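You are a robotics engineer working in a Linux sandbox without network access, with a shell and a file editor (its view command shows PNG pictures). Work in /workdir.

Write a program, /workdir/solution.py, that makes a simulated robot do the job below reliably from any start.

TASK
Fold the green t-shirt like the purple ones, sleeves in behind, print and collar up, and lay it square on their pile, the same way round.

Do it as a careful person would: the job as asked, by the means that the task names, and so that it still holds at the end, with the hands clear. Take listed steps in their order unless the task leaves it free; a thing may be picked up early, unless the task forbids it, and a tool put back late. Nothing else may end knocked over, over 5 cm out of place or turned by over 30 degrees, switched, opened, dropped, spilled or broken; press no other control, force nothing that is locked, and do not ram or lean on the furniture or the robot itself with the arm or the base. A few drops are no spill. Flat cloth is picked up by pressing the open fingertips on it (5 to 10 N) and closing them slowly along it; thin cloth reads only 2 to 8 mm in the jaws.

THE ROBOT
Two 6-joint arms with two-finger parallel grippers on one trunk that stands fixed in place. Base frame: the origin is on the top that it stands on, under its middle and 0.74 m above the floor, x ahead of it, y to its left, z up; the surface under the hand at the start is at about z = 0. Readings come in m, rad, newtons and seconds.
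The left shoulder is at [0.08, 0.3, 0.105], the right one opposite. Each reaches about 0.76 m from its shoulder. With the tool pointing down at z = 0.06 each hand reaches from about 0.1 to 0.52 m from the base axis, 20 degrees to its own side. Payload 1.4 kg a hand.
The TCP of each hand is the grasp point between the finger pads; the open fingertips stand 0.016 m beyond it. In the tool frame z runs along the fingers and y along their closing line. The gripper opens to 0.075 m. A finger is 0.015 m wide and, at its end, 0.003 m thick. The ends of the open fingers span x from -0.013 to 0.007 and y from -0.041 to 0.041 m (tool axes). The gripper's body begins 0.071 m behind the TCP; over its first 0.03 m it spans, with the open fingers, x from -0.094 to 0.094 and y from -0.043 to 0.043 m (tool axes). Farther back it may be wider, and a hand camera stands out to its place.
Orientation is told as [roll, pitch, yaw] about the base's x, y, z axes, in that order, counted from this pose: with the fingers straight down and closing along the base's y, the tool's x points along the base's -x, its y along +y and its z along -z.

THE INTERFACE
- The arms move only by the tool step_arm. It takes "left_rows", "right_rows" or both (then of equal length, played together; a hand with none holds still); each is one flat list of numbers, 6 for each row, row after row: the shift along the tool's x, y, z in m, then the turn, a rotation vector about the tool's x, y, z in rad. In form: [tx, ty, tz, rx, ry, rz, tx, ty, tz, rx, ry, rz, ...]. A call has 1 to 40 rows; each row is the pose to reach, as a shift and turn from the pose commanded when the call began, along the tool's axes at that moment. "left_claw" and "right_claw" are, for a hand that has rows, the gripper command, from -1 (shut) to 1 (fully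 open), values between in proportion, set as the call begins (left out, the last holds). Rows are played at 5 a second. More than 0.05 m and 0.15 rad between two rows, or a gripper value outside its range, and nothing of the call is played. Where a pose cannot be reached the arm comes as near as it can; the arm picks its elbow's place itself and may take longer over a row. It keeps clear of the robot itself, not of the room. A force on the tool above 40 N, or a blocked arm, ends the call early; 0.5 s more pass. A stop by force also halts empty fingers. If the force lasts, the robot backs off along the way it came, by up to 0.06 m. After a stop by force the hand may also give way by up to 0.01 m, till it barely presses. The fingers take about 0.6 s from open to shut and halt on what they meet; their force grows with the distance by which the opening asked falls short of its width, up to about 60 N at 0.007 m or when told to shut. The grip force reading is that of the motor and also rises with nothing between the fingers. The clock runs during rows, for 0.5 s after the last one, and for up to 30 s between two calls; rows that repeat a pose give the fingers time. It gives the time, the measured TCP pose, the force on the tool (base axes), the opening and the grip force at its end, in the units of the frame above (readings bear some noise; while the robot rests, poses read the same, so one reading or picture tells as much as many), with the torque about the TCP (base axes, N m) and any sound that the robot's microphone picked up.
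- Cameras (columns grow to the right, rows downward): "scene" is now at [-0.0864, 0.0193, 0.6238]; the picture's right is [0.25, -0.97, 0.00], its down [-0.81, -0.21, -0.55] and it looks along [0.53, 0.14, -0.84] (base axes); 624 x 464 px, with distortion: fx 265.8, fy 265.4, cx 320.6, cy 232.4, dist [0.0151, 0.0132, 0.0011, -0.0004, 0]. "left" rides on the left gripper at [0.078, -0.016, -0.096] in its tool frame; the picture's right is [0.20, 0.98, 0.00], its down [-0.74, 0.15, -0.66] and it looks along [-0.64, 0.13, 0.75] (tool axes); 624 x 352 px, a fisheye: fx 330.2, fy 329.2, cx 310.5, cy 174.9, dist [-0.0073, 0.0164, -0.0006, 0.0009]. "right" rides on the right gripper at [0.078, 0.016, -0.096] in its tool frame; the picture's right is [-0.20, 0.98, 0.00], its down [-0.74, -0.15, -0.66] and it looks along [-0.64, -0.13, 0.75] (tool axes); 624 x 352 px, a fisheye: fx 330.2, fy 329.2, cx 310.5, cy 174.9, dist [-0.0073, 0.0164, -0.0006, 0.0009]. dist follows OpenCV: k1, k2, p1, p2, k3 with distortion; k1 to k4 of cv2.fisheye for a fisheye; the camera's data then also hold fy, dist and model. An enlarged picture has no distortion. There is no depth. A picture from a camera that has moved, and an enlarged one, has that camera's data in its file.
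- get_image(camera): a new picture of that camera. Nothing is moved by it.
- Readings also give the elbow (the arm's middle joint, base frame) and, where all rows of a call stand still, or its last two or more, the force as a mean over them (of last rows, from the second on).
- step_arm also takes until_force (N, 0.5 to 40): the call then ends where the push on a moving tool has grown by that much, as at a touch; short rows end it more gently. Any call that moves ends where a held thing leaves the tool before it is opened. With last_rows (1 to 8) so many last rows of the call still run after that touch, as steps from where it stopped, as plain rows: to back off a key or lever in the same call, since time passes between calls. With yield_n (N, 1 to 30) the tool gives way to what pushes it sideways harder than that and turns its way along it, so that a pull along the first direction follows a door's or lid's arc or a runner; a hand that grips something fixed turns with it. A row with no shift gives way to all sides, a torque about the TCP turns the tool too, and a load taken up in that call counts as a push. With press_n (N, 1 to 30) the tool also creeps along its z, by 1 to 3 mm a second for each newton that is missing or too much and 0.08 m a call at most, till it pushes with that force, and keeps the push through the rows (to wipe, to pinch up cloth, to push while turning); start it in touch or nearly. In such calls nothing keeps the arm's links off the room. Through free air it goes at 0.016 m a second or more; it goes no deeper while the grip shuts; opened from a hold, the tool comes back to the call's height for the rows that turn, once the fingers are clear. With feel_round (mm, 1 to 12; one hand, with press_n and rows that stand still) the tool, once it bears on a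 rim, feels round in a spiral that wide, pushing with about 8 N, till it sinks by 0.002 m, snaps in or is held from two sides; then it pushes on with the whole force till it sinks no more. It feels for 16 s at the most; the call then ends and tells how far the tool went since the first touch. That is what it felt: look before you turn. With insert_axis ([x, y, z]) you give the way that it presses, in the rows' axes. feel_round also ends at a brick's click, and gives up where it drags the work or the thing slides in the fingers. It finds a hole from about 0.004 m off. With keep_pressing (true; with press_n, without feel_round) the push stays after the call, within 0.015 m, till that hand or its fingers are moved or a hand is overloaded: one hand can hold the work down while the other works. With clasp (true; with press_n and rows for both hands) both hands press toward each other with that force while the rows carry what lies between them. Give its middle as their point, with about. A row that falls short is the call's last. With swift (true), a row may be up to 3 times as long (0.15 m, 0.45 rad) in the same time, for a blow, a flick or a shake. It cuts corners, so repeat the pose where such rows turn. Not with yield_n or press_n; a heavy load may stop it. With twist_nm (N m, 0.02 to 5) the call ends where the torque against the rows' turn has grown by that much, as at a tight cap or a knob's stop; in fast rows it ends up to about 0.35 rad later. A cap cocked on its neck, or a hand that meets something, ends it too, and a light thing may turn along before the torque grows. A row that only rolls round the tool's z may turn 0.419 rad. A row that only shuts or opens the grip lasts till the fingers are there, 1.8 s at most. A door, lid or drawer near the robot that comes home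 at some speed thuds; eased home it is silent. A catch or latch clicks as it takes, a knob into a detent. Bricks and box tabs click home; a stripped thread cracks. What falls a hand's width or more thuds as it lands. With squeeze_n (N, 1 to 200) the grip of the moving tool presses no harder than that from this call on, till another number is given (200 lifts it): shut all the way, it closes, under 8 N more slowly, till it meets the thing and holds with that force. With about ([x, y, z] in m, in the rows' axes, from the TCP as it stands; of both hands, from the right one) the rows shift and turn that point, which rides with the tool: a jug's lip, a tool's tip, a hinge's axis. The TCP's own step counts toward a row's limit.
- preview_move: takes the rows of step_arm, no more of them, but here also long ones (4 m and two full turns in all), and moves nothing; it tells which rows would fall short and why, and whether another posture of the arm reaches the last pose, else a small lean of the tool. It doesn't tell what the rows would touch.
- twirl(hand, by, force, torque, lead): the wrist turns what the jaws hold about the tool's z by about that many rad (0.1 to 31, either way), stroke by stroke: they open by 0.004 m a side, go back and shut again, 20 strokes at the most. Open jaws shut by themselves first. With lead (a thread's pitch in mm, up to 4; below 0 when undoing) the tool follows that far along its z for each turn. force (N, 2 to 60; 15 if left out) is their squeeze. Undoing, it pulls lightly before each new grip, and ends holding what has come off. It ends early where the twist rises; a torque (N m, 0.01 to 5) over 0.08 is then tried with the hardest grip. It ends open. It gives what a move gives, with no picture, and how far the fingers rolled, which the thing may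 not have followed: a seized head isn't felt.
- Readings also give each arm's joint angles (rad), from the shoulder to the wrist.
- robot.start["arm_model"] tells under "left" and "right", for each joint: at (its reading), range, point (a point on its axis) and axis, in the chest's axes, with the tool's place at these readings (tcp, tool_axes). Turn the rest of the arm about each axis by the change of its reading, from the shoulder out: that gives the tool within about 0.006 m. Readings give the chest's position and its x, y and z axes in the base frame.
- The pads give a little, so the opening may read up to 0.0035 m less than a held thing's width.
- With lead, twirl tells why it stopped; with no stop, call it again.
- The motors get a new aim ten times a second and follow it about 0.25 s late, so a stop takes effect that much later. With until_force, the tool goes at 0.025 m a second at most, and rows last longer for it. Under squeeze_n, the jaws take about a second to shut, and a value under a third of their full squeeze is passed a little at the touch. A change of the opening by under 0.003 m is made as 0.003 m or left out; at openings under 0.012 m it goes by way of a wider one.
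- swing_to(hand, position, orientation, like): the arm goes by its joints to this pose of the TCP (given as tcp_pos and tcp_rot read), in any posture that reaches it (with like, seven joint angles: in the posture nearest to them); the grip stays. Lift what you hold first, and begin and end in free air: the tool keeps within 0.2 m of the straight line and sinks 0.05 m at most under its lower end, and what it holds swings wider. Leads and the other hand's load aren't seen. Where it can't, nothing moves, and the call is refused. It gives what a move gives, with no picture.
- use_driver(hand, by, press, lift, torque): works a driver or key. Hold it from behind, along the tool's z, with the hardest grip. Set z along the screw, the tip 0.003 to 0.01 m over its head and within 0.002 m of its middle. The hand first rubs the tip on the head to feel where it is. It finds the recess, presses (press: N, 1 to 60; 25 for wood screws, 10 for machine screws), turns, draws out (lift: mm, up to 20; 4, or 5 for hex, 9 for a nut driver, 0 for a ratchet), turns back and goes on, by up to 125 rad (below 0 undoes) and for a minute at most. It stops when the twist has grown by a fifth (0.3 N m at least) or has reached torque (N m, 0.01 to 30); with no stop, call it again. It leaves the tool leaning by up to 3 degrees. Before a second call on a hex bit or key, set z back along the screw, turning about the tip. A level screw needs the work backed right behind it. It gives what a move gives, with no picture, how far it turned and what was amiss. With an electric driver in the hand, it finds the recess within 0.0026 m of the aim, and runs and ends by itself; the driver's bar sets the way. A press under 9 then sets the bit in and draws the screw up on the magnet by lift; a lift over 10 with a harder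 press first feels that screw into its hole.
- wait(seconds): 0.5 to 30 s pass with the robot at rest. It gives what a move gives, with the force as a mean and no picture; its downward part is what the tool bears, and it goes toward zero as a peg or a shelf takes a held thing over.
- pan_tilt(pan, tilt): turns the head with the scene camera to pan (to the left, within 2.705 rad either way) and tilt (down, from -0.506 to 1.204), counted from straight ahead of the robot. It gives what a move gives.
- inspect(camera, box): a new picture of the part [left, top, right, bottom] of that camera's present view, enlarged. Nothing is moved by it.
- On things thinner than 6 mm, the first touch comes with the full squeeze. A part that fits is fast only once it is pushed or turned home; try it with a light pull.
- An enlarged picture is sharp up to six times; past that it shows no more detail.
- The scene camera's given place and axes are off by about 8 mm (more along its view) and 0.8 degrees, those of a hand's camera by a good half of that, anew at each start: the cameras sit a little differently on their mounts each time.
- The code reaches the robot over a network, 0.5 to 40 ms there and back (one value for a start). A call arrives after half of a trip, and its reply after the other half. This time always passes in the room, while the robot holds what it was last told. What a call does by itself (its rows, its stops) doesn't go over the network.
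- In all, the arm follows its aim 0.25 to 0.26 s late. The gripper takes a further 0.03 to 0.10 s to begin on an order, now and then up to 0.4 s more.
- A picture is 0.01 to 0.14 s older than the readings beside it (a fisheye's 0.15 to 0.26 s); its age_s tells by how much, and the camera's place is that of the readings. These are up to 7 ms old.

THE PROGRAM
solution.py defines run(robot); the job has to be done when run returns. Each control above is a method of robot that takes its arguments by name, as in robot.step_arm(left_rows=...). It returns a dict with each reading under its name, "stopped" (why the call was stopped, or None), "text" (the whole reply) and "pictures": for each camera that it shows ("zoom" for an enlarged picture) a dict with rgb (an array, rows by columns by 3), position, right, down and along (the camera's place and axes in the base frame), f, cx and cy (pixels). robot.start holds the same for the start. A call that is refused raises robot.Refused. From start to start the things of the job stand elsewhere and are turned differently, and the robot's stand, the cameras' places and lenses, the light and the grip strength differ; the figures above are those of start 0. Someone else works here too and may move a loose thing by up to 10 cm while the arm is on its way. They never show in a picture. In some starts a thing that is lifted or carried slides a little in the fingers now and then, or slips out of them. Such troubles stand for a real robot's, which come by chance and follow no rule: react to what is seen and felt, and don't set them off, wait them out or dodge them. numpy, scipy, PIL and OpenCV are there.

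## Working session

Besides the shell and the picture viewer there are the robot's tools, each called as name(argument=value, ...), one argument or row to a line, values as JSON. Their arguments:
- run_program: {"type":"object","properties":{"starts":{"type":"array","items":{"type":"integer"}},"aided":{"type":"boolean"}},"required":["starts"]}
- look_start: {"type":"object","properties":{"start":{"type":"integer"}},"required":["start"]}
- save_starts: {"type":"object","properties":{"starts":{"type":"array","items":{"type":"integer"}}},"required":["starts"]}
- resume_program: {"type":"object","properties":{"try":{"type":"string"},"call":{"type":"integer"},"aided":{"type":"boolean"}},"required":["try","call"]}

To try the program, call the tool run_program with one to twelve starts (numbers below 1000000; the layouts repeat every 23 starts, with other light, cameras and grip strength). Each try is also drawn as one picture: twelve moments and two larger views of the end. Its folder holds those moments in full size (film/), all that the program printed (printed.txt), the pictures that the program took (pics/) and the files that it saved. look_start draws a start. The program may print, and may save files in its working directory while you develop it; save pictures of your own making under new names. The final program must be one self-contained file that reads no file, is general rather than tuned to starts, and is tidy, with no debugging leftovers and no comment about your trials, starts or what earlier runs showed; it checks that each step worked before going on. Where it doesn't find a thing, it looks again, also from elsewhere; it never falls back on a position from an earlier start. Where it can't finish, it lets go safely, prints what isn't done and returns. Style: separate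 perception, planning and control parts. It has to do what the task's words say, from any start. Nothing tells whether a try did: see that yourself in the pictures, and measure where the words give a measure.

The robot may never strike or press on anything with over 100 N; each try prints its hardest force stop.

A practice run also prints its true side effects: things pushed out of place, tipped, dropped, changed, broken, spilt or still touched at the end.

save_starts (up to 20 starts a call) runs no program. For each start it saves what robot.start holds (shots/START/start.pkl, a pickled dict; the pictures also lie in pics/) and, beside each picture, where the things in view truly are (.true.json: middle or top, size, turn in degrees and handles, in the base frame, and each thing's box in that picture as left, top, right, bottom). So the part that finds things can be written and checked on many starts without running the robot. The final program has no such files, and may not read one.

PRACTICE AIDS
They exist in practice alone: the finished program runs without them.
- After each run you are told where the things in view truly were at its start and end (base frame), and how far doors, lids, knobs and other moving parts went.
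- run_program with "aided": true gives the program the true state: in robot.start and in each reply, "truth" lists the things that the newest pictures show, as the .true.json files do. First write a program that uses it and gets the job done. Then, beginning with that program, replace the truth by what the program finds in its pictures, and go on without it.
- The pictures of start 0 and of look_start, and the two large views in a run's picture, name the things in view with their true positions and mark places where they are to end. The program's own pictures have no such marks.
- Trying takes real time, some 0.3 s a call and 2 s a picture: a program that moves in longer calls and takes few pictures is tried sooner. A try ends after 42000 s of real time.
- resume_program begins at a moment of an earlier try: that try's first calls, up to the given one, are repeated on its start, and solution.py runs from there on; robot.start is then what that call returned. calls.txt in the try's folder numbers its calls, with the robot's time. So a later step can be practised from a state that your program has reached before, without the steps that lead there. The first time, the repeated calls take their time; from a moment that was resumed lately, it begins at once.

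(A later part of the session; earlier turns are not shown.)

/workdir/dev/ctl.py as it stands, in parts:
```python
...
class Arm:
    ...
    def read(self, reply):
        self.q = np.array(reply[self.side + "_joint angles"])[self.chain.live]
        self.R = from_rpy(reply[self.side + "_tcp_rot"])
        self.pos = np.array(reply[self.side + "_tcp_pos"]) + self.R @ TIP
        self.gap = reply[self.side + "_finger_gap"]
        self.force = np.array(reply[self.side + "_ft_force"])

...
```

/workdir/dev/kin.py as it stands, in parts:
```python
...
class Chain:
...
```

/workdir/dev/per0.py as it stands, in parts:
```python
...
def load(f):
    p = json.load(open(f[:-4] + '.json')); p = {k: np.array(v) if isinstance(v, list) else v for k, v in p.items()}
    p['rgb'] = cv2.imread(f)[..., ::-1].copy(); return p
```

```bash
cd /workdir/dev && ls ../runs | head -30; cat tv.py wm.py mm.py sum.sh; bash sum.sh 015 "PINCH tr\|PINCH fl\|PACKET\|RESULT" 170
```

```text
004_start0
005_start0
006_start0
006_start1
006_start2
006_start3
006_start4
006_start5
007_start0
007_start1
008_start0
008_start1
008_start2
008_start3
008_start4
008_start5
008_start6
008_start7
009_start0
009_start1
009_start2
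009_start3
009_start4
009_start5
009_start6
009_start7
010_start0
010_start1
010_start2
010_start3
"""top views: tv.py cols z x0,x1,y0,y1 scale run/starts:tag,tag (last picture with that LOOK tag; tag#n for the nth)"""
import sys,glob,os
from per0 import *
cols=int(sys.argv[1]); z=float(sys.argv[2]); x0,x1,y0,y1=map(float,sys.argv[3].split(',')); res=0.001/float(sys.argv[4]); ims=[]
for a in sys.argv[5:]:
    run,_,sel=a.partition(':'); r,_,sts=run.partition('/')
    ds=sorted(glob.glob('/workdir/runs/%s_*'%r),key=lambda d:(len(d),d))
    if sts: ds=[x for s in sts.split(',') for x in ds if x.split('start')[-1]==s]
    for d in ds:
        fs=sorted(glob.glob(d+'/pics/*zoom.png')); tags=[l[5:].split(' own')[0].strip() for l in open(d+'/log.txt') if l.startswith('LOOK')]
        for x in sel.split(','):
            x,_,n=x.partition('#'); m=[f for f,t in zip(fs,tags) if t==x]
            try: f=m[int(n or -1)]
            except IndexError: continue
            im=top(load(f),z,x1,x0,y1,y0,res)[...,::-1].copy()
            im=np.clip(im+1.0*(im.astype(float)-cv2.GaussianBlur(im,(0,0),5)),0,255).astype(np.uint8)
            for gx in np.arange(-1,1,0.1):
                for gy in np.arange(-1,1,0.1): cv2.circle(im,(int((y1-gy)/res),int((x1-gx)/res)),1,(255,255,255),-1)
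            t=d.split('start')[-1]+' '+x
            cv2.putText(im,t,(4,14),0,0.45,(0,0,0),3); cv2.putText(im,t,(4,14),0,0.45,(0,255,255),1); ims.append(im)
while len(ims)%cols: ims.append(np.zeros_like(ims[0]))
cv2.imwrite('/workdir/pics/m.png',np.vstack([np.hstack(ims[i:i+cols]) for i in range(0,len(ims),cols)]))
"""wrist montage: wm.py cols run/starts:idx"""
import sys,glob,os
from per0 import *
cols=int(sys.argv[1]); ims=[]
for a in sys.argv[2:]:
    run,_,sel=a.partition(':'); r,_,sts=run.partition('/')
    for st in sts.split(','):
        fs=[f for f in sorted(glob.glob('/workdir/runs/%s_start%s/pics/*.png'%(r,st))) if f.endswith(('left.png','right.png')) and not os.path.basename(f).startswith('000')]
        for x in sel.split(','):
            if int(x)>=len(fs): continue
            f=fs[int(x)]; im=cv2.imread(f)[60:352,130:500].copy()
            t=st+' '+os.path.basename(f)[:5]; cv2.putText(im,t,(4,16),0,0.55,(0,0,0),3); cv2.putText(im,t,(4,16),0,0.55,(0,255,255),1); ims.append(im)
while len(ims)%cols: ims.append(np.zeros_like(ims[0]))
cv2.imwrite('/workdir/pics/m.png',np.vstack([np.hstack(ims[i:i+cols]) for i in range(0,len(ims),cols)]))
"""montage: mm.py cols width run:idx,idx ... (idx into the sorted zoom pictures; a:b ranges)"""
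import sys,glob,cv2,numpy as np,os
cols,w=int(sys.argv[1]),int(sys.argv[2]); ims=[]
for a in sys.argv[3:]:
    run,_,sel=a.partition(':'); r,_,st=run.partition('/')
    d=glob.glob('/workdir/runs/%s_*%s'%(r,st) if st else '/workdir/runs/%s_*'%r)
    d=[x for x in d if not st or x.endswith('start'+st)][0]
    fs=[f for f in sorted(glob.glob(d+'/pics/*.png')) if not os.path.basename(f).startswith('000') and 'scene' not in f]
    if sel:
        o=[]
        for x in sel.split(','):
            if '..' in x:
                i,j=x.split('..'); o+=fs[int(i) if i else None:int(j) if j else None]
            else: o.append(fs[int(x)])
        fs=o
    for f in fs:
        im=cv2.imread(f); im=cv2.resize(im,None,fx=w/im.shape[1],fy=w/im.shape[1],interpolation=cv2.INTER_AREA)
        cv2.putText(im,st+' '+os.path.basename(f)[:3],(4,16),0,0.55,(0,0,0),3); cv2.putText(im,st+' '+os.path.basename(f)[:3],(4,16),0,0.55,(0,255,255),1); ims.append(im[:int(w*0.8),:w])
h=max(i.shape[0] for i in ims)
ims=[np.pad(i,((0,h-i.shape[0]),(0,w-i.shape[1]),(0,0))) for i in ims]
while len(ims)%cols: ims.append(np.zeros((h,w,3),np.uint8))
cv2.imwrite('/workdir/pics/m.png',np.vstack([np.hstack(ims[i:i+cols]) for i in range(0,len(ims),cols)]))
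# sum.sh run pattern [width]
cd /workdir/runs; for d in $(ls -d $1_start* | sort -V); do echo "#${d#*start}"; grep -h "$2" $d/log.txt | sed 's/  */ /g; s/\.\([] ]\)/\1/g; s/\[ /[/g; s/ \]/]/g; s/PINCH //; s/PACKET //' | cut -c1-${3:-140}; done
#0
#1
folded [0.354 0.037 0] yaw 3.4 size 0.232 0.230 beyond 0.014 -0.019
transfer left gap 0.0022 moved 15 miss [-4 3 2] right gap 0.0021 moved 12 miss [-3 -2 7]
placed [0.384 0.357 0] yaw -12.9 size 0.199 0.318 beyond 0.043 -0.046
RESULT [-0.02 -0.051] -19.2
#2
folded [0.343 -0.013 0] yaw -6.7 size 0.230 0.226 beyond 0.010 -0.020
transfer left gap 0.0026 moved 19 miss [-6 3 3] right gap 0.0032 moved 19 miss [-3 -1 6]
placed [0.408 0.309 0] yaw 2.9 size 0.209 0.329 beyond 0.017 -0.040
RESULT [0.021 -0.056] 6.6
#3
folded [0.324 0.019 0] yaw -4.8 size 0.233 0.243 beyond 0.011 -0.018
#4
folded [0.325 -0.046 0] yaw -3.5 size 0.234 0.208 beyond 0.013 -0.018
turned [0.317 -0.034 0] yaw -32.6 size 0.220 0.215 beyond 0.013 -0.013
transfer left gap 0.0036 moved 25 miss [-6 5 10] right gap 0.0028 moved 22 miss [-1 -4 0]
#5
folded [0.353 0 0] yaw -1.4 size 0.236 0.220 beyond 0.013 -0.022
turned [0.322 -0.026 0] yaw -7.5 size 0.220 0.218 beyond 0.013 -0.014
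transfer left gap 0.0050 moved 20 miss [-2 1 6] right gap 0.0028 moved 4 miss [-6 -2 10]
placed [0.422 0.407 0] yaw 9.7 size 0.213 0.194 beyond 0.013 -0.025
RESULT [-0.031 0.009] 13.0
#6
folded [0.316 -0.025 0] yaw -12.5 size 0.230 0.252 beyond 0.015 -0.019
turned [0.325 -0.008 0] yaw -12.7 size 0.217 0.253 beyond 0.015 -0.016
transfer left gap 0.0041 moved 19 miss [-3 1 4] right gap 0.0000 moved -6 miss [-3 -4 6]
#7
folded [0.313 0.015 0] yaw 0.2 size 0.231 0.228 beyond 0.010 -0.014
turned [0.325 -0.004 0] yaw -10.0 size 0.221 0.224 beyond 0.009 -0.017
transfer left gap 0.0058 moved 19 miss [-2 2 6] right gap 0.0043 moved 23 miss [-2 -3 7]
#8
folded [0.335 0.028 0] yaw -3.6 size 0.230 0.222 beyond 0.013 -0.018
turned [0.333 0.009 0] yaw -19.5 size 0.221 0.220 beyond 0.012 -0.011
transfer left gap 0.0064 moved 19 miss [-5 4 8] right gap 0.0036 moved 10 miss [-2 -2 7]
placed [0.406 0.417 0] yaw 0.6 size 0.251 0.211 beyond 0.017 -0.030
RESULT [0.006 0.002] 3.6
#9
folded [0.352 -0.052 0] yaw -13.7 size 0.231 0.231 beyond 0.011 -0.011
#11
folded [0.356 -0.019 0] yaw 4.3 size 0.228 0.212 beyond 0.012 -0.016
flip left gap 0.0040 moved 20 miss [-3 6 6] right gap 0.0042 moved 26 miss [3 -2 4]
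flipped [0.343 -0.006 0] yaw 3.4 size 0.191 0.222 beyond 0.019 -0.022
turned [0.331 -0.025 0] yaw -13.7 size 0.187 0.219 beyond 0.009 -0.028
transfer left gap 0.0000 moved -8 miss [-6 6 5] right gap 0.0025 moved 16 miss [-3 -6 4]
#13
folded [0.331 -0.023 0] yaw -9.7 size 0.229 0.259 beyond 0.015 -0.023
```

```bash
cd /workdir/dev && python3 tv.py 4 0.012 0.13,0.53,-0.19,0.19 0.95 015/1,2,3,4,5,6,7,8,9,11,13:folded
```

```text
(no output)
```

View /workdir/pics/m.png

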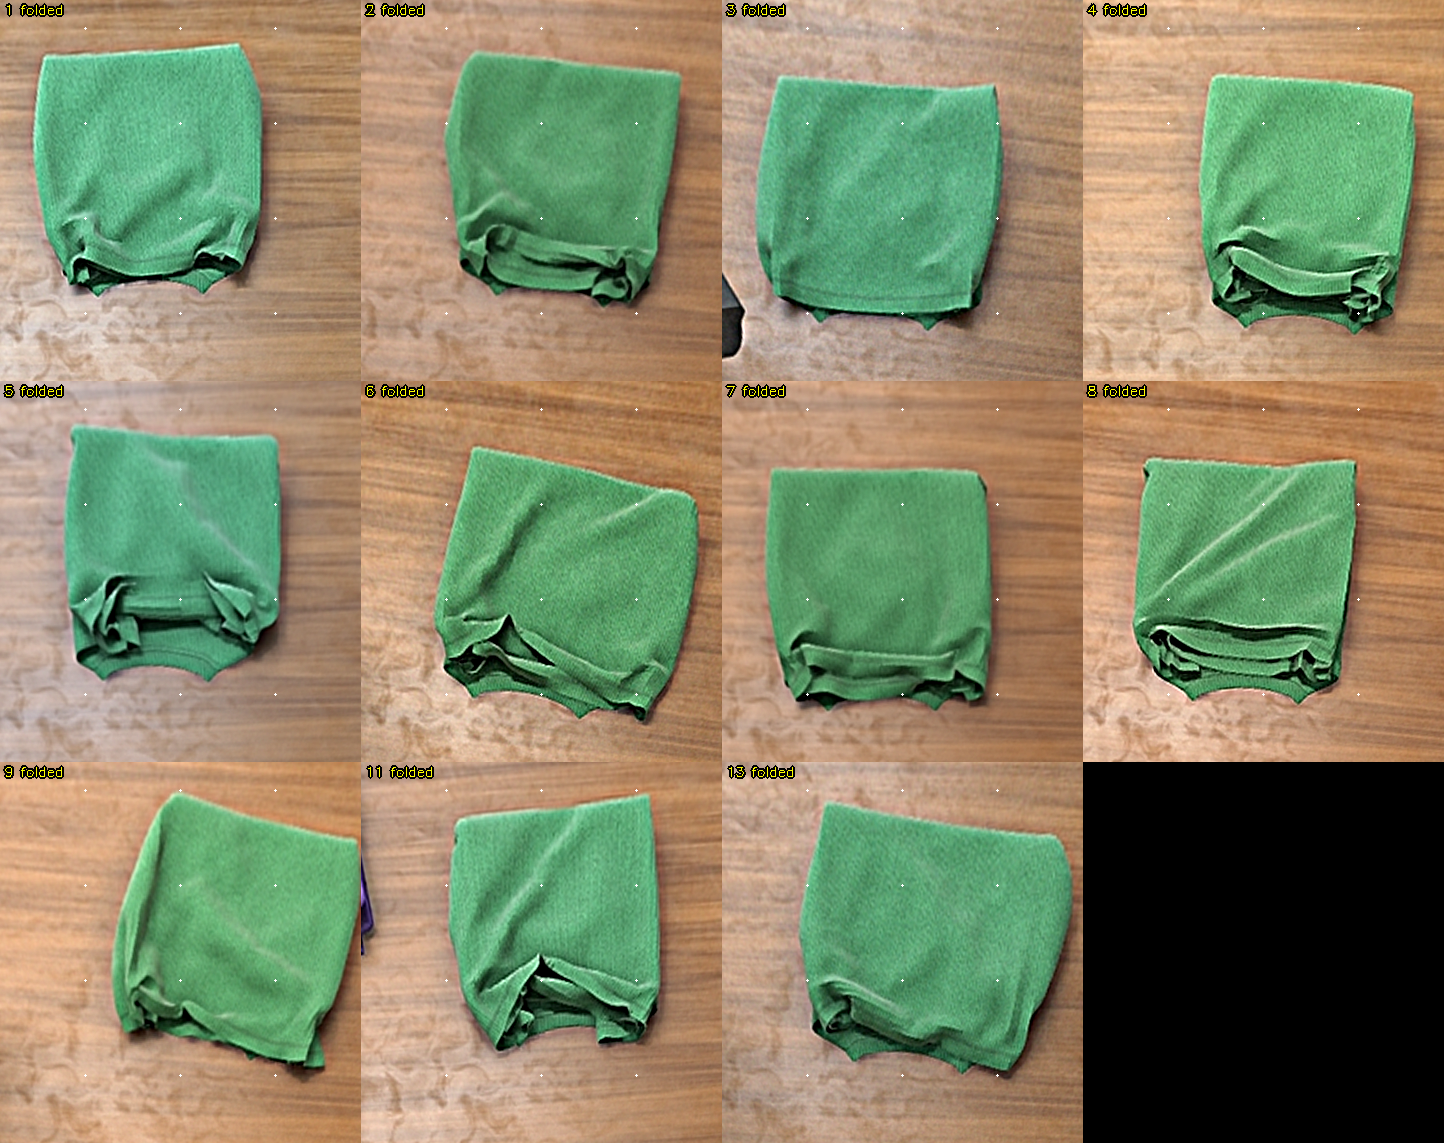

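```bash
cd /workdir/dev && python3 tv.py 4 0.012 0.13,0.53,-0.19,0.19 0.8 015/4,5,6,7,8,11:turned 015/11:flipped && cp ../pics/m.png ../pics/m1.png && python3 tv.py 4 0.05 0.22,0.62,0.15,0.55 0.8 015/1,2,4,5,7,8:draped,placed
```

```text
(no output)
```

View /workdir/pics/m1.png

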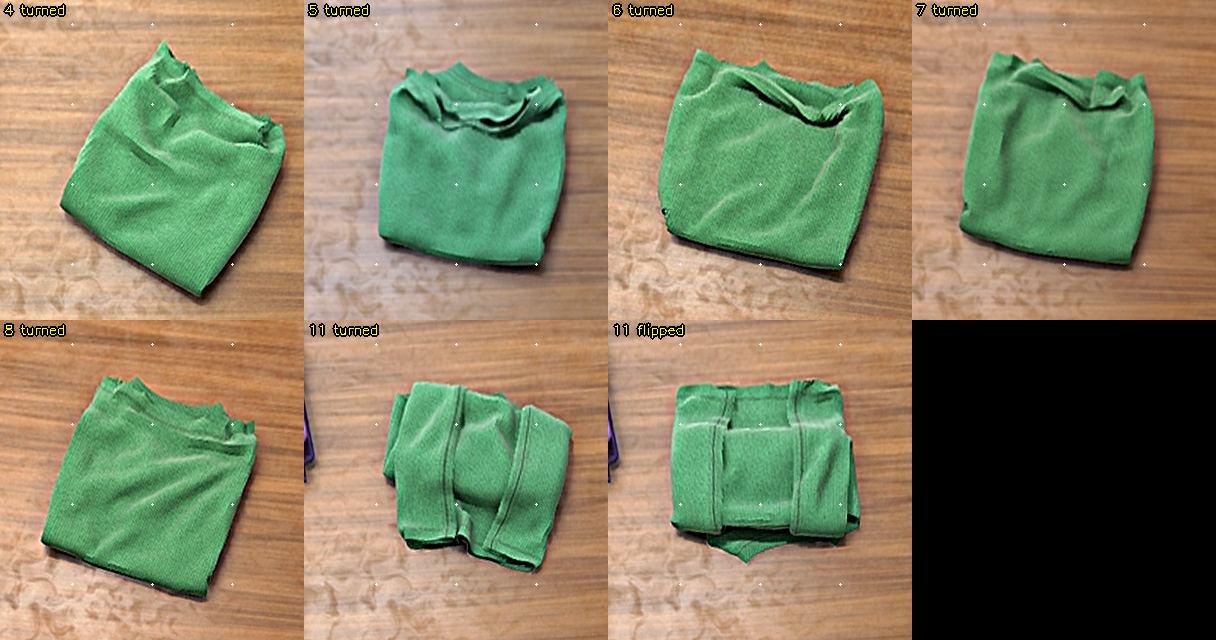

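View /workdir/pics/m.png

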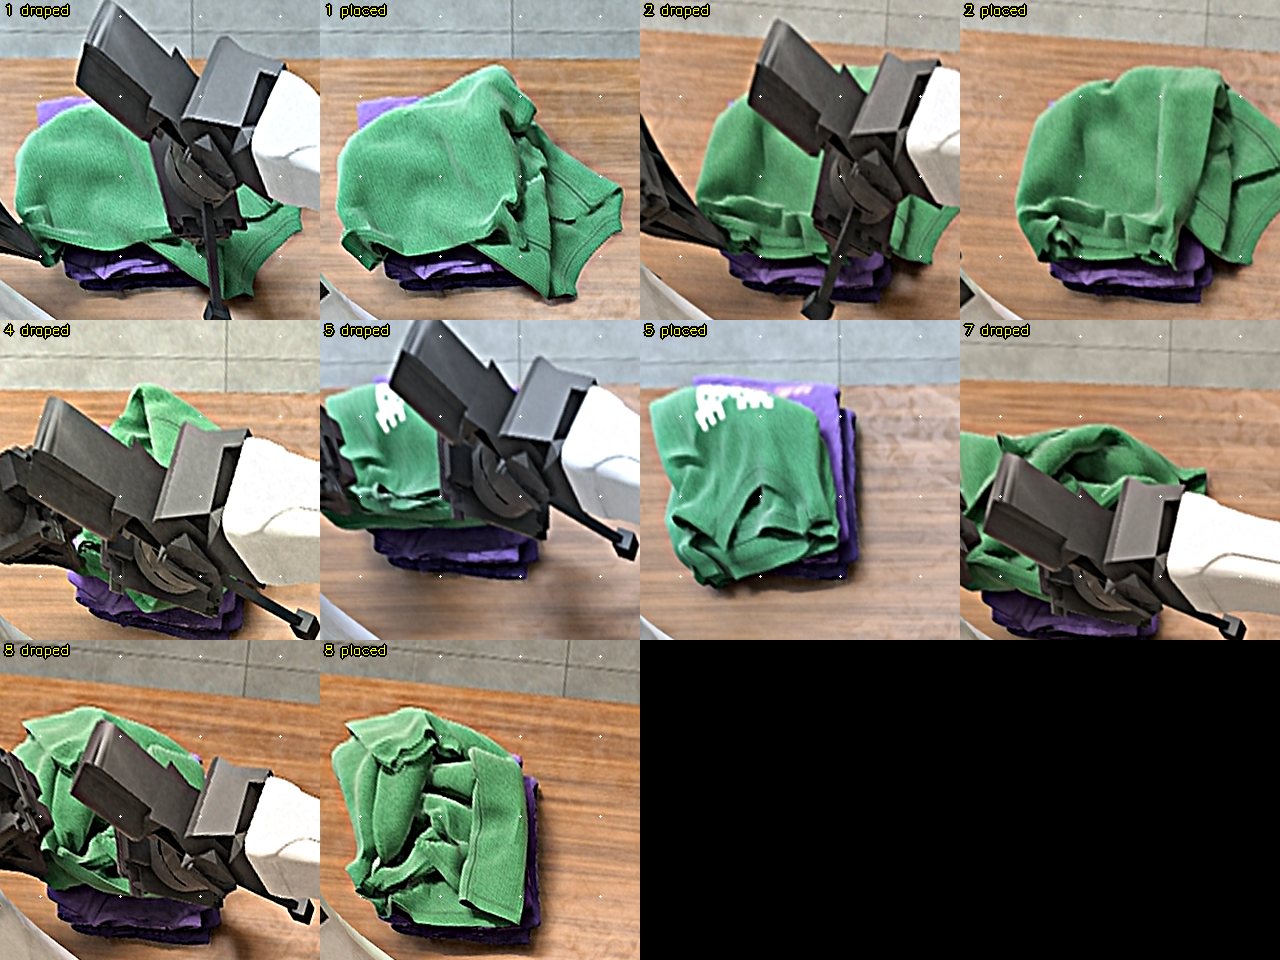

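```bash
cd /workdir/dev && for k in 0 3 6 9 13; do echo "#$k"; sed -n '/^LOOK strip/,/^LOOK folded/p' ../runs/015_start$k/log.txt | grep -v "^choose\|above\|corr\|down\|push\|shut\|STRIP\|  File\|    [a-z]* *[a-z_]*(" | grep -A1 "PINCH\|^raise\|^lay\|^collar\|^park" | grep -v "^--\|^LOOK\|^ open" | sed 's/lead \[[^]]*\]//g; s/F \[[^]]*\]//g; s/  */ /g' | cut -c1-200; done; python3 tv.py 5 0.012 0.03,0.63,-0.22,0.22 0.6 015/3,6,9,13,0:strip 015/3,6,9,13,0:raised
```

```text
#0
PINCH half left gap 0.0020 moved 9 miss [-6. 2. 5.] right gap 0.0027 moved 14 miss [-1. -2. 5.]
raise t=89.5 | l [0.5587 0.0916 0.2314] gap 0.0020 | r [ 0.55 -0.066 0.2348] gap 0.0027
 err l [-2.7 0.6 -8.6] 2deg r [-0.9 -1.5 -5.2] 1deg
collar [0.207 0.039 0. ] -0.0
lay t=93.9 | l [0.2279 0.1198 0.0192] gap 0.0020 | r [ 0.2207 -0.0424 0.0186] gap 0.0023
 err l [-3.9 4.4 -2.8] 2deg r [-0.6 -2.4 -3.4] 1deg
park t=102.1 | l [0.2658 0.3556 0.1349] gap 0.0257 | r [ 0.2826 -0.2574 0.1089] gap 0.0265 left hand out of reach, approached as far as the arm can: row 23 (row 23: the arm would meet the robot's body
Traceback (most recent call last):
#3
PINCH half left gap 0.0032 moved 14 miss [-2. -1. 5.] right gap 0.0029 moved 12 miss [-5. -1. 5.]
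raise t=100.1 | l [0.5511 0.0656 0.2306] gap 0.0032 | r [ 0.5392 -0.0899 0.235 ] gap 0.0029
 err l [-3.2 -2. -9.4] 2deg r [-0.5 -0.9 -5. ] 2deg
collar [0.2 0.026 0. ] -0.4
lay t=104.5 | l [0.2248 0.1078 0.0179] gap 0.0032 | r [ 0.2119 -0.0602 0.0189] gap 0.0029
 err l [-2.9 5.8 -4.1] 2deg r [-1.2 -5.7 -3.1] 1deg
park t=111.8 | l [0.2604 0.3263 0.1282] gap 0.0263 | r [ 0.2684 -0.2466 0.1078] gap 0.0259 left hand out of reach, approached as far as the arm can: row 19 (row 19: the arm would meet the robot's body
 err l [ -39.6 -173.7 -31.8] 131deg r [-61.6 133.4 -12.2] 76deg
#6
PINCH half left gap 0.0033 moved 14 miss [0. 2. 2.] right gap 0.0035 moved 17 miss [-3. -0. 5.]
raise t=77.6 | l [0.5581 0.0089 0.229 ] gap 0.0032 | r [ 0.5137 -0.1665 0.234 ] gap 0.0034
 err l [ -5.5 -1.7 -11. ] 2deg r [-3.7 -1.9 -6. ] 2deg
collar [0.207 0.009 0. ] 0.9
lay t=82.0 | l [0.2446 0.0944 0.0177] gap 0.0032 | r [ 0.2015 -0.0891 0.0189] gap 0.0032
 err l [-4.4 2.7 -4.3] 8deg r [-1.5 -5.7 -3.1] 2deg
park t=91.2 | l [0.2973 0.4947 0.1556] gap 0.0262 | r [ 0.33 -0.3819 0.1171] gap 0.0262
 err l [-2.7 -5.3 -4.4] 159deg r [ 0. -1.9 -2.9] 1deg
#9
PINCH half left gap 0.0018 moved 11 miss [0. 4. 1.] right gap 0.0036 moved 12 miss [-2. -0. 3.]
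raise t=101.6 | l [0.5563 0.068 0.2343] gap 0.0018 | r [ 0.5465 -0.0981 0.2371] gap 0.0032
 err l [-0.9 3.9 -5.7] 1deg r [ 0. -0.9 -2.9] 2deg
collar [ 0.235 -0.03 0. ] 0.3
lay t=106.0 | l [0.2571 0.0564 0.0149] gap 0.0014 | r [ 0.2471 -0.1147 0.0156] gap 0.0032
 err l [-3.6 6.6 -7.1] 2deg r [-2.9 -3.2 -6.4] 2deg
park t=116.0 | l [0.2999 0.4962 0.1491] gap 0.0256 | r [ 0.3285 -0.3818 0.1166] gap 0.0263
 err l [ -0.1 -3.8 -10.9] 157deg r [-1.5 -1.8 -3.4] 1deg
#13
PINCH half left gap 0.0032 moved 18 miss [ 2. -2. 6.] right gap 0.0019 moved 15 miss [-7. -4. 5.]
raise t=100.1 | l [0.5411 0.0529 0.2334] gap 0.0032 | r [ 0.5202 -0.0971 0.2345] gap 0.0019
 err l [-5.4 -0.3 -6.6] 1deg r [-1.2 0.9 -5.5] 2deg
collar [ 0.211 -0. 0. ] 3.7
lay t=103.7 | l [0.251 0.0747 0.0185] gap 0.0030 | r [ 0.2277 -0.0893 0.0195] gap 0.0018
 err l [-4.1 4.7 -3.5] 2deg r [-2.2 -8. -2.5] 2deg
park t=114.3 | l [0.2987 0.4962 0.1572] gap 0.0260 | r [ 0.3313 -0.3807 0.1153] gap 0.0258
 err l [-1.3 -3.8 -2.8] 158deg r [ 1.3 -0.7 -4.7] 1deg
```

View /workdir/pics/m.png

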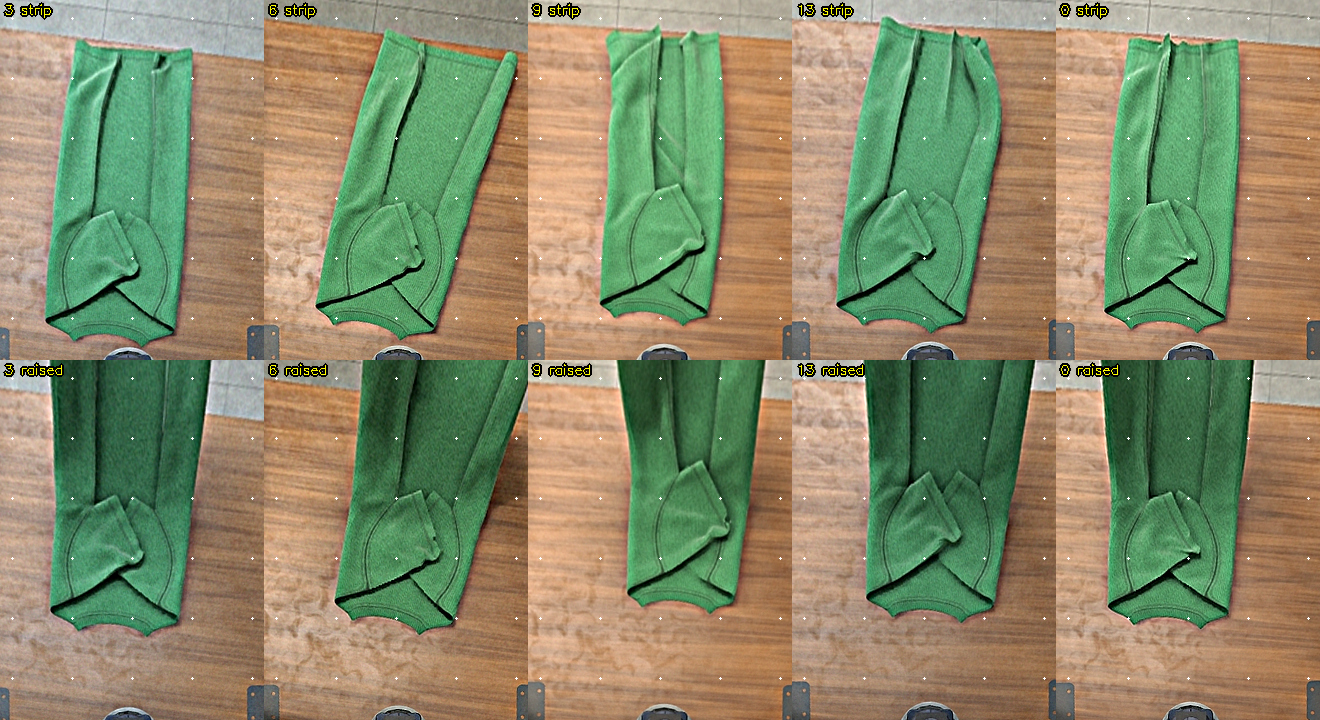

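```bash
cd /workdir/dev && python3 tv.py 6 0.005 0.33,0.64,-0.26,0.24 0.5 "015/0,1,2,3,4,5,6,7,8,9,11,13:hem right#0,hem left#0,strip"; python3 - <<'E'
import json,glob,numpy as np,pickle
exec(open('kin.py').read())
st=pickle.load(open('/workdir/shots/0/start.pkl','rb'))
c=Chain(st['arm_model']['right'],np.array(st['chest position']))
print(c.point.round(3),c.range.round(2),c.axis.round(1))
for k in range(23):
    f=glob.glob('/workdir/shots/%d/pics/*scene*.true.json'%k)[0]; T=json.load(open(f)); T=T if isinstance(T,list) else T.get('things',T)
    p=[t for t in T if 'purple' in t['name']]
    o=np.mean([t['centre'] for t in p],0); y=np.radians(np.mean([t['yaw'] for t in p])-90); u=np.array([np.cos(y),np.sin(y)]); v=np.array([-u[1],u[0]])
    g=o[:2]+0.107*u-0.087*v
    print(k,o[:2].round(3),round(np.degrees(y)),round(np.linalg.norm(g-[0.06,-0.3]),3),end=' | ')
E
```

```text
[[ 0.06  -0.3    0.064]
 [ 0.08  -0.3    0.105]
 [ 0.194 -0.298  0.343]
 [ 0.445 -0.295  0.362]
 [ 0.484 -0.295  0.288]
 [ 0.444 -0.295  0.253]] [[-2.58  3.02]
 [-1.54  2.06]
 [ 0.03  3.05]
 [-1.54  1.54]
 [ 0.03  3.11]
 [-2.06  2.06]] [[ 0.  0.  1.]
 [-0.  1.  0.]
 [-0.  1.  0.]
 [-0.  1.  0.]
 [-1. -0.  0.]
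 [-0.  0. -1.]]
0 [0.457 0.404] -2 0.792 | 1 [0.406 0.402] 7 0.781 | 2 [0.39 0.36] -2 0.715 | 3 [0.428 0.358] -8 0.723 | 4 [0.376 0.353] -8 0.686 | 5 [0.458 0.391] -3 0.78 | 6 [0.486 0.347] -5 0.761 | 7 [0.359 0.414] -4 0.736 | 8 [0.394 0.411] -2 0.76 | 9 [0.442 0.377] -2 0.761 | 10 [0.366 0.054] 22 0.537 | 11 [0.43  0.295] 8 0.717 | 12 [0.4   0.388] 20 0.798 | 13 [0.428 0.387] -3 0.758 | 14 [0.385 0.354] 10 0.738 | 15 [0.462 0.416] -14 0.776 | 16 [0.464 0.37 ] -9 0.753 | 17 [0.412 0.344] -2 0.718 | 18 [0.39 0.43] -1 0.775 | 19 [0.453 0.344] -12 0.719 | 20 [0.428 0.408] -12 0.754 | 21 [0.412 0.362] -6 0.721 | 22 [0.404 0.42 ] 2 0.782 | 
```

View /workdir/pics/m.png

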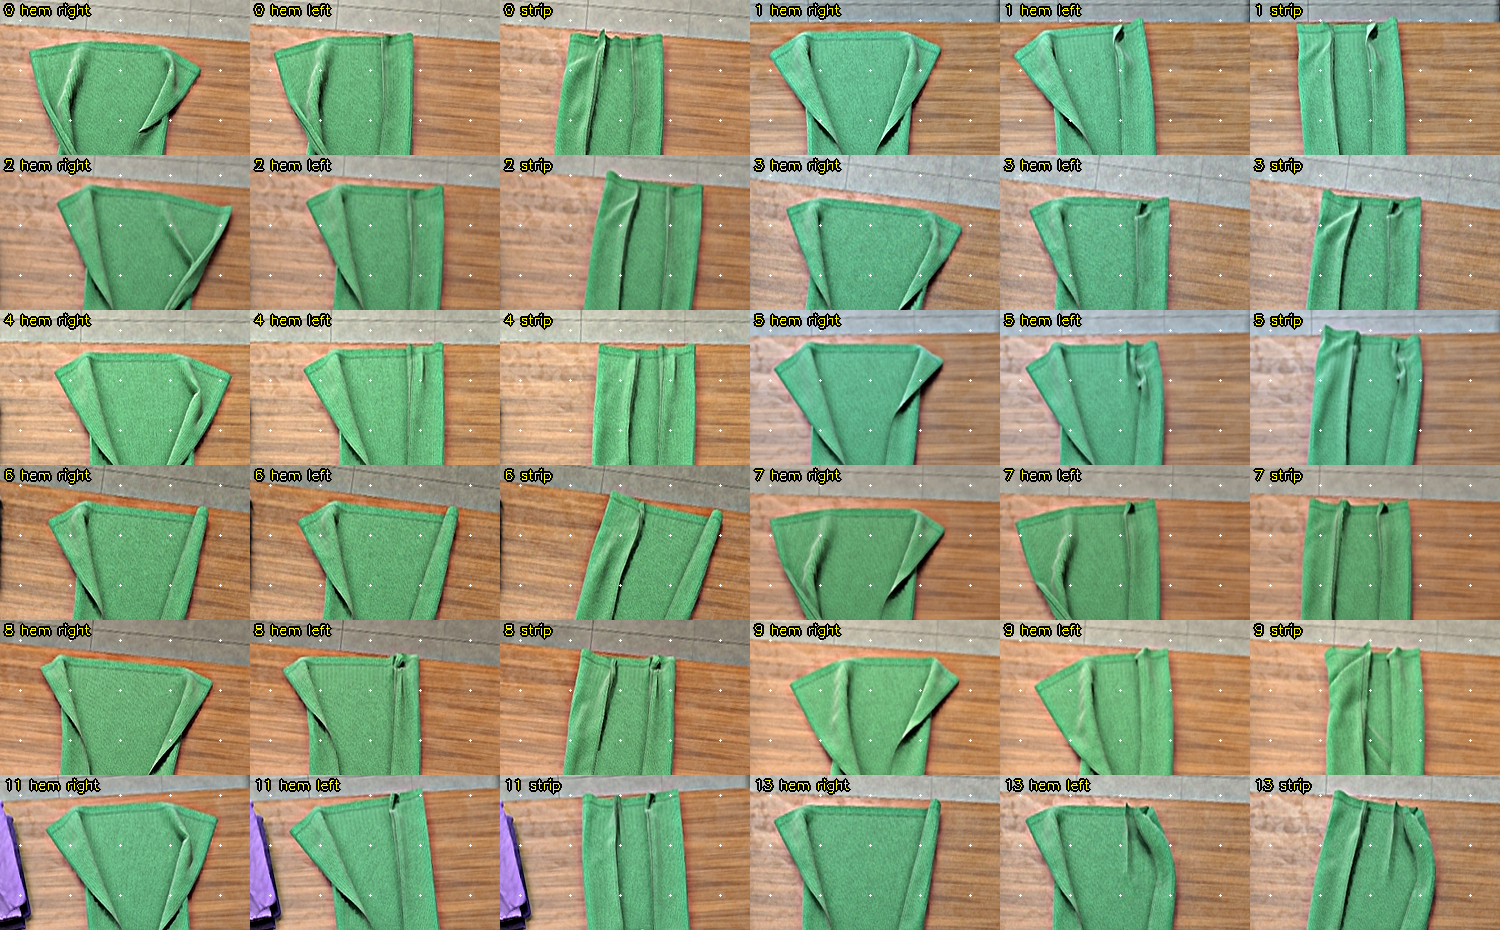

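```bash
cd /workdir/runs && grep -i "left the\|leaves\|slip\|slid" */log.txt | sed 's/lead \[[^]]*\]//g; s/F \[[^]]*\]//g; s/  */ /g' | grep -v "File\|press_on\|Blocked" | cut -c1-200; ls | wc -l; ls 015_start5 015_start5/film; cat ../dev/coll.py ../dev/dry.py ../dev/fake.py
```

```text
011_start0/log.txt:hem t=40.5 stopped in row 5 (left hand): the held thing left the tool; the commanded pose is now the measured one | l [0.5594 0.1277 0.0547] gap 0.0000 stopped in row 5 (left hand):
011_start3/log.txt:half t=76.4 stopped in row 21 (right hand): the held thing left the tool; the commanded pose is now the measured one | l [0.1812 0.1746 0.0889] gap 0.0000 | r [ 0.1265 -0.1171 0.088
014_start0/log.txt:page up t=114.2 stopped in row 4 (right hand): the held thing left the tool; the commanded pose is now the measured one | l [ 0.3841 -0.0521 0.053 ] gap 0.0031 | r [ 0.2439 -0.101 0
88
015_start5:
calls.txt
film
film.png
log.txt
pics
printed.txt
solution.py

015_start5/film:
00_0s.png
01_8s.png
02_26s.png
03_39s.png
04_51s.png
05_63s.png
06_83s.png
07_96s.png
08_111s.png
09_126s.png
10_154s.png
11_163s.png
import numpy as np, pickle, re
from kin import *
def frames(c, q):
    p, R, a, o = c.forward(q)
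    def fr(org, x, y):
        x = x - y * (x @ y); x = x / np.linalg.norm(x); return np.c_[x, y, np.cross(x, y), org]
    z = np.array([0, 0, 1.0])
    return np.array([fr(np.r_[o[0][:2], 0], np.cross(a[1], z), a[1]), fr(o[1], o[2] - o[1], a[1]), fr(o[2], o[3] - o[2], a[2]), fr(o[3], a[4], a[3]), fr(o[5], a[4], np.cross(a[5], a[4])), np.c_[R, p]])
def segdist(p0, p1, q0, q1):
    d1, d2, r = p1 - p0, q1 - q0, p0 - q0
    dot = lambda a, b: (a * b).sum(-1)
    a, e, f, c, b = dot(d1, d1) + 1e-9, dot(d2, d2) + 1e-9, dot(d2, r), dot(d1, r), dot(d1, d2)
    s = np.clip((b * f - c * e) / (a * e - b * b + 1e-12), 0, 1)
    t = np.clip((b * s + f) / e, 0, 1); s = np.clip((b * t - c) / a, 0, 1)
    return np.linalg.norm(r + d1 * s[..., None] - d2 * t[..., None], axis=-1)
def world(Fr, link, caps, mirror):
    c = caps[:, :6].reshape(-1, 2, 3) * [1, mirror, 1]
    T = Fr[:, link]
    return np.einsum('nkij,kej->nkei', T[..., :3], c) + T[:, :, None, :, 3]
"""offline: the two-hand steps on ideal shapes, with clearances"""
import sys,os,importlib.util,math
os.chdir('/workdir/dev')
import numpy as np, cfit, coll
from fake import Fake
from scipy.spatial.distance import cdist
BAR=np.array([(x,y,z) for x in np.linspace(-.097,.097,13) for y in np.linspace(-.043,.043,5) for z in(-.071,-.088,-.105)])
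X=np.load('cfit.npy'); os.chdir('/tmp')
for k in map(int,sys.argv[1:]):
    spec=importlib.util.spec_from_file_location('sol','/workdir/solution.py'); m=importlib.util.module_from_spec(spec); spec.loader.exec_module(m)
    f=Fake(k); g=m.Rig(f); g.V=V=m.variant(k); out={}
    t=[t for t in f.truth if 'green' in t['name']][0]; n=np.array(t['neck']); h=np.array(t['own_corners'])[:2].mean(0); g.F=S=m.Frame(n,math.atan2(*(h-n)[1::-1]))
    t=max([t for t in f.truth if 'purple' in t['name']],key=lambda t:t['centre'][2])
    def box(F,L=.244,W=.215): return m.Box(np.array([F.at(*p)[:2] for p in m.trace(np.array([(1,1),(1,-1),(-1,-1),(-1,1)])*[L/2,W/2])]),F.yaw)
    g.pile=box(m.Frame(np.array(t['centre']),math.radians(t['yaw']-90)))
    m.picture=lambda *a:None; m.see_collar=lambda g,S:m.Frame(S.at(.14,0),S.yaw)
    play=g.play
    def spy(aims,tag='',**o):
        n=max(map(len,aims.values())); Fr=[]; low=bar=9
        for i in range(n):
            qs=[aims[s][min(i,len(aims[s])-1)] if s in aims else g.arms[s].q for s in m.SIDES]
            Fr.append([coll.frames(f.ch[s],q) for s,q in zip(m.SIDES,qs)])
            a,b=[(lambda p,R:p+BAR@R.T)(*f.ch[s].forward(q)[:2]) for s,q in zip(m.SIDES,qs)]; bar=min(bar,cdist(a,b).min())
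            low=min(low,*[m.hand_clear(g,*g.arms[s].chain.forward(q)[:2]) for s,q in zip(m.SIDES,qs)])
        D=cfit.alld(X,np.array(Fr)); v=np.array([D[:,cfit.isarm].min(),D[:,~cfit.isarm].min(),low,bar-0.015])
        if v.min()<0.022: out[tag]=(v*1000).round().astype(int).tolist()
        play(aims,tag,**o)
    g.play=spy
    try:
        m.park(g); m.half_fold(g,S,{s:S.at(.484,sg*.11) for s,sg in m.SIGN.items()},V)
        B=box(m.Frame(S.at(.25,0),S.yaw)); m.see_packet=lambda g,tag,*a:B if tag=='folded' else box(m.Frame(np.array([.33,0]),0)); m.finish(g,V)
    except m.Blocked as e: print(e)
    print(k,round(f.t),out,[l.strip() for l in open('/tmp/log.txt') if l.startswith('top')])
"""Kinematic stand-in for the robot: checks rows, reach and code paths offline."""
import pickle, json, sys, math, numpy as np, importlib.util, os
sys.path.insert(0,'/workdir/dev')
from kin import *
class Fake:
    class Refused(Exception): pass
    def __init__(self,k):
        self.start=pickle.load(open(f'/workdir/shots/{k}/start.pkl','rb'))
        self.truth=json.load(open(f'/workdir/shots/{k}/pics/000_scene.true.json'))['things']; self.start['truth']=self.truth
        self.ch={s:Chain(self.start['arm_model'][s],np.array(self.start['chest position'])) for s in('left','right')}
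        for c in self.ch.values(): c.tcp=c.tcp-c.tool@TIP
        self.q={s:c.at.copy() for s,c in self.ch.items()}; self.cmd=dict(self.q); self.t=0; self.gap={'left':.075,'right':.075}
    def reply(self):
        r=dict(stopped=None,text='',clock=self.t,truth=self.truth,pictures=dict(self.start['pictures'],zoom=self.start['pictures']['scene']))
        for s,c in self.ch.items():
            p,R=c.forward(self.q[s])[:2]
            r[s+'_tcp_pos']=p.round(4).tolist(); r[s+'_tcp_rot']=Rotation.from_matrix(R@DOWN).as_euler('xyz').tolist()
            r[s+'_joint angles']=np.insert(self.q[s],2,0).tolist(); r[s+'_finger_gap']=max(self.gap[s],0.003); r[s+'_ft_force']=[0,0,0]
        return r
    def step_arm(self,**a):
        PL=np.array([0.005, 0.022, 0.016, 0.019, 0.015, 0.012])
        for s,c in self.ch.items():
            if s+'_rows' not in a: continue
            rows=np.array(a[s+'_rows']).reshape(-1,6); n=len(rows); assert n<=40
            if s+'_claw' in a: self.gap[s]=(a[s+'_claw']+1)*0.0375
            p0,R0=c.forward(self.cmd[s])[:2]; pp,RR=p0,R0
            for w in rows:
                p,R=p0+R0@w[:3],R0@rot(w[3:])
                k=3 if a.get('swift') else 1
                assert np.linalg.norm(p-pp)<=0.05*k and np.linalg.norm(rotvec(R.T@RR))<=0.15*k,'step'
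                pp,RR=p,R
                self.cmd[s],e=c.solve(p,R,self.cmd[s],margin=0.0)
                if e>0.002: print('short',s,p.round(3),round(e,3))
                q=np.clip(self.q[s],self.cmd[s]-PL,self.cmd[s]+PL)
                pq,Rq=c.forward(q)[:2]
                if (pq+0.016*Rq[:,2])[2]>-0.003: self.q[s]=q
        self.t+=n*0.2+0.5
        return self.reply()
    def pan_tilt(self,**a): return self.reply()
    get_image=inspect=wait=pan_tilt
    def preview_move(self,**a): return dict(text='every row is in reach')
if __name__=='__main__':
    os.chdir('/tmp')
    for k in map(int,sys.argv[1:]):
        spec=importlib.util.spec_from_file_location('sol','/workdir/solution.py'); m=importlib.util.module_from_spec(spec); spec.loader.exec_module(m)
        f=Fake(k); m.run(f); print(k,'sim time',f.t)
```

```bash
cd /workdir/runs && python3 -c "
import cv2,numpy as np
a=[cv2.imread('015_start5/film/'+f) for f in ('06_83s.png','08_111s.png','09_126s.png','10_154s.png')]
print(a[0].shape)
a=[cv2.resize(x,(560,int(560*x.shape[0]/x.shape[1]))) for x in a]
cv2.imwrite('/workdir/pics/m.png',np.vstack([np.hstack(a[:2]),np.hstack(a[2:])]))"; grep -h "short by\|commanded pose" 015*/log.txt | sed 's/.*gap [0-9.]*//' | cut -c1-520 | head -4
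```

```text
(400, 640, 3)
 left hand out of reach, approached as far as the arm can: row 23 (row 23: the arm would meet the robot's body; short by 0.007 m and 0.105 rad)
<run_path>.Blocked: park: rm can: row 23 (row 23: the arm would meet the robot's body; short by 0.007 m and 0.105 rad)
 left hand out of reach, approached as far as the arm can: row 19 (row 19: the arm would meet the robot's body; short by 0.006 m and 0.087 rad)
 stops so far: 1 stopped in row 5 (right hand): the arm was blocked (arm near the robot's body); the commanded pose is now the measured one
```

View /workdir/pics/m.png

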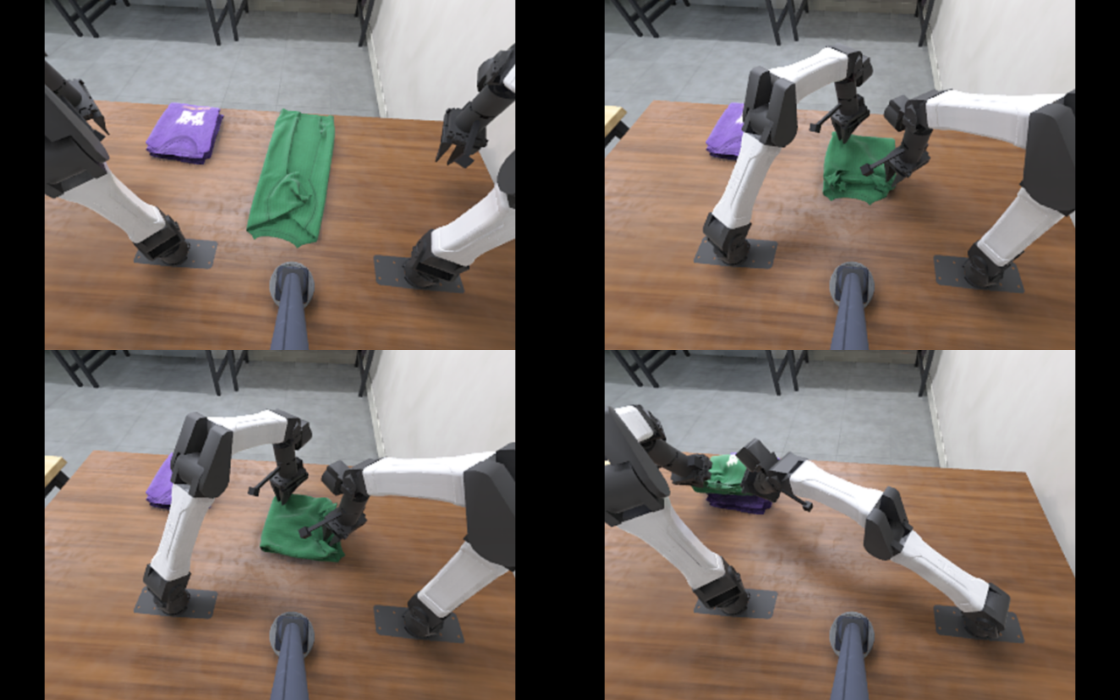

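```bash
cd /workdir && cat shots/0/pics/000_scene.true.json | python3 -c "import json,sys; [print(json.dumps(t)[:900]) for t in json.load(sys.stdin)['things']]"; cat runs/015_start5/printed.txt | head; cat dev/paths.py dev/per0.py
```

```text
{"name": "green t-shirt", "centre": [0.311, 0.027, 0.002], "corners": [[0.554, -0.178, 0.003], [0.586, 0.185, 0.002], [0.209, 0.311, 0.003], [0.16, -0.235, 0.003]], "top_z": 0.007, "own_corners": [[0.586, 0.185, 0.002], [0.554, -0.178, 0.003], [0.16, -0.235, 0.003], [0.209, 0.311, 0.003]], "lies_open": 1.0, "neck": [0.088, 0.047, 0.002], "box": [245, 164, 459, 332]}
{"name": "folded purple t-shirt", "centre": [0.46, 0.408, 0.031], "size": [0.215, 0.244, 0.021], "yaw": 89.0, "tilt": 0, "foot_top_z": [0.021, 0.041], "box": [222, 145, 281, 206]}
{"name": "folded purple t-shirt", "centre": [0.454, 0.401, 0.01], "size": [0.215, 0.244, 0.021], "yaw": 87.0, "tilt": 0, "foot_top_z": [0.0, 0.021], "box": [222, 165, 282, 213]}
import sys,os,importlib.util
from fake import Fake
os.chdir('/tmp')
spec=importlib.util.spec_from_file_location('sol','/workdir/solution.py'); m=importlib.util.module_from_spec(spec); spec.loader.exec_module(m)
m.wrist_plan=lambda g,s,h:m.plan_of(g,'w')
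f=Fake(int(sys.argv[1])); m.run(f); print(f.t)
import cv2, numpy as np, pickle, json
def project(pic, P):
    d = P - pic['position']
    x, y, z = d @ pic['right'], d @ pic['down'], d @ pic['along']
    z = np.maximum(z, 1e-3)
    x, y = x / z, y / z
    if pic.get('model') == 'radial':
        k1, k2, p1, p2, k3 = pic['dist']; r2 = x * x + y * y
        s = 1 + k1 * r2 + k2 * r2 ** 2 + k3 * r2 ** 3
        x, y = x * s + 2 * p1 * x * y + p2 * (r2 + 2 * x * x), y * s + p1 * (r2 + 2 * y * y) + 2 * p2 * x * y
    elif pic.get('model') == 'fisheye':
        r = np.hypot(x, y) + 1e-9; t = np.arctan(r); k = pic['dist']
        s = t * (1 + k[0] * t**2 + k[1] * t**4 + k[2] * t**6 + k[3] * t**8) / r
        x, y = x * s, y * s
    return np.stack([pic['cx'] + pic['f'] * x, pic['cy'] + pic.get('fy', pic['f']) * y], -1)
def top(pic, z=0.002, x0=0.7, x1=-0.05, y0=0.6, y1=-0.45, res=0.001):
    X, Y = np.meshgrid(np.arange(x0, x1, -res), np.arange(y0, y1, -res), indexing='ij')
    uv = project(pic, np.stack([X, Y, np.full_like(X, z)], -1)).astype(np.float32)
    return cv2.remap(pic['rgb'], uv[..., 0], uv[..., 1], cv2.INTER_CUBIC)
def load(f):
    p = json.load(open(f[:-4] + '.json')); p = {k: np.array(v) if isinstance(v, list) else v for k, v in p.items()}
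    p['rgb'] = cv2.imread(f)[..., ::-1].copy(); return p
```

```bash
cd /workdir/runs && for r in 013 014 015; do for d in $(ls -d ${r}_start* | sort -V); do echo -n "${d#*start}:"; grep -h "^hem tip" $d/log.txt | sed 's/hem tip//; s/ *\]/]/' | tr -d '\n'; echo -n " "; done; echo; done; cd ../dev; mkdir -p old/v015 && cp kin.py ctl.py per.py job.py e10.py dry.py old/v015/; cp kin.py kin0.py; sed -i 's/^from kin import/from kin0 import/' fake.py coll.py cfit.py; grep -n "import" cfit.py
```

```text
0: 1: 2: 3: 4: 5: 6: 7: 8: 9: 11: 12: 
0: [ 0.451 -0.166] [0.434 0.171] 1: [ 0.441 -0.157] [0.424 0.169] 2: [ 0.456 -0.165] [0.438 0.172] [0.434 0.175] 3: [ 0.446 -0.165] [0.445 0.161] 4: [ 0.426 -0.176] [0.447 0.158] 5: [ 0.456 -0.147] [0.416 0.176] 6: [ 0.453 -0.144] [0.418 0.186] 7: [ 0.448 -0.163] [0.438 0.161] 8: [ 0.451 -0.166] [0.442 0.171] 9: [ 0.443 -0.147] [0.403 0.179] 11: [ 0.433 -0.17] [0.439 0.165] 13: [ 0.449 -0.161] [0.443 0.17] 
0: [ 0.439 -0.155] [0.43  0.181] 1: [ 0.442 -0.158] [0.428 0.171] 2: [ 0.453 -0.166] [0.438 0.172] [0.435 0.17] 3: [ 0.445 -0.17] [0.442 0.172] 4: [ 0.431 -0.169] [0.44  0.165] 5: [ 0.45  -0.141] [0.42  0.175] 6: [ 0.493 -0.114] [0.422 0.186] 7: [ 0.444 -0.156] [0.438 0.179] 8: [ 0.452 -0.167] [0.444 0.167] 9: [ 0.447 -0.138] [0.4   0.183] 11: [ 0.433 -0.166] [0.435 0.168] 13: [ 0.492 -0.129] [0.441 0.178] 
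1:from coll import *
2:from scipy.optimize import least_squares
```

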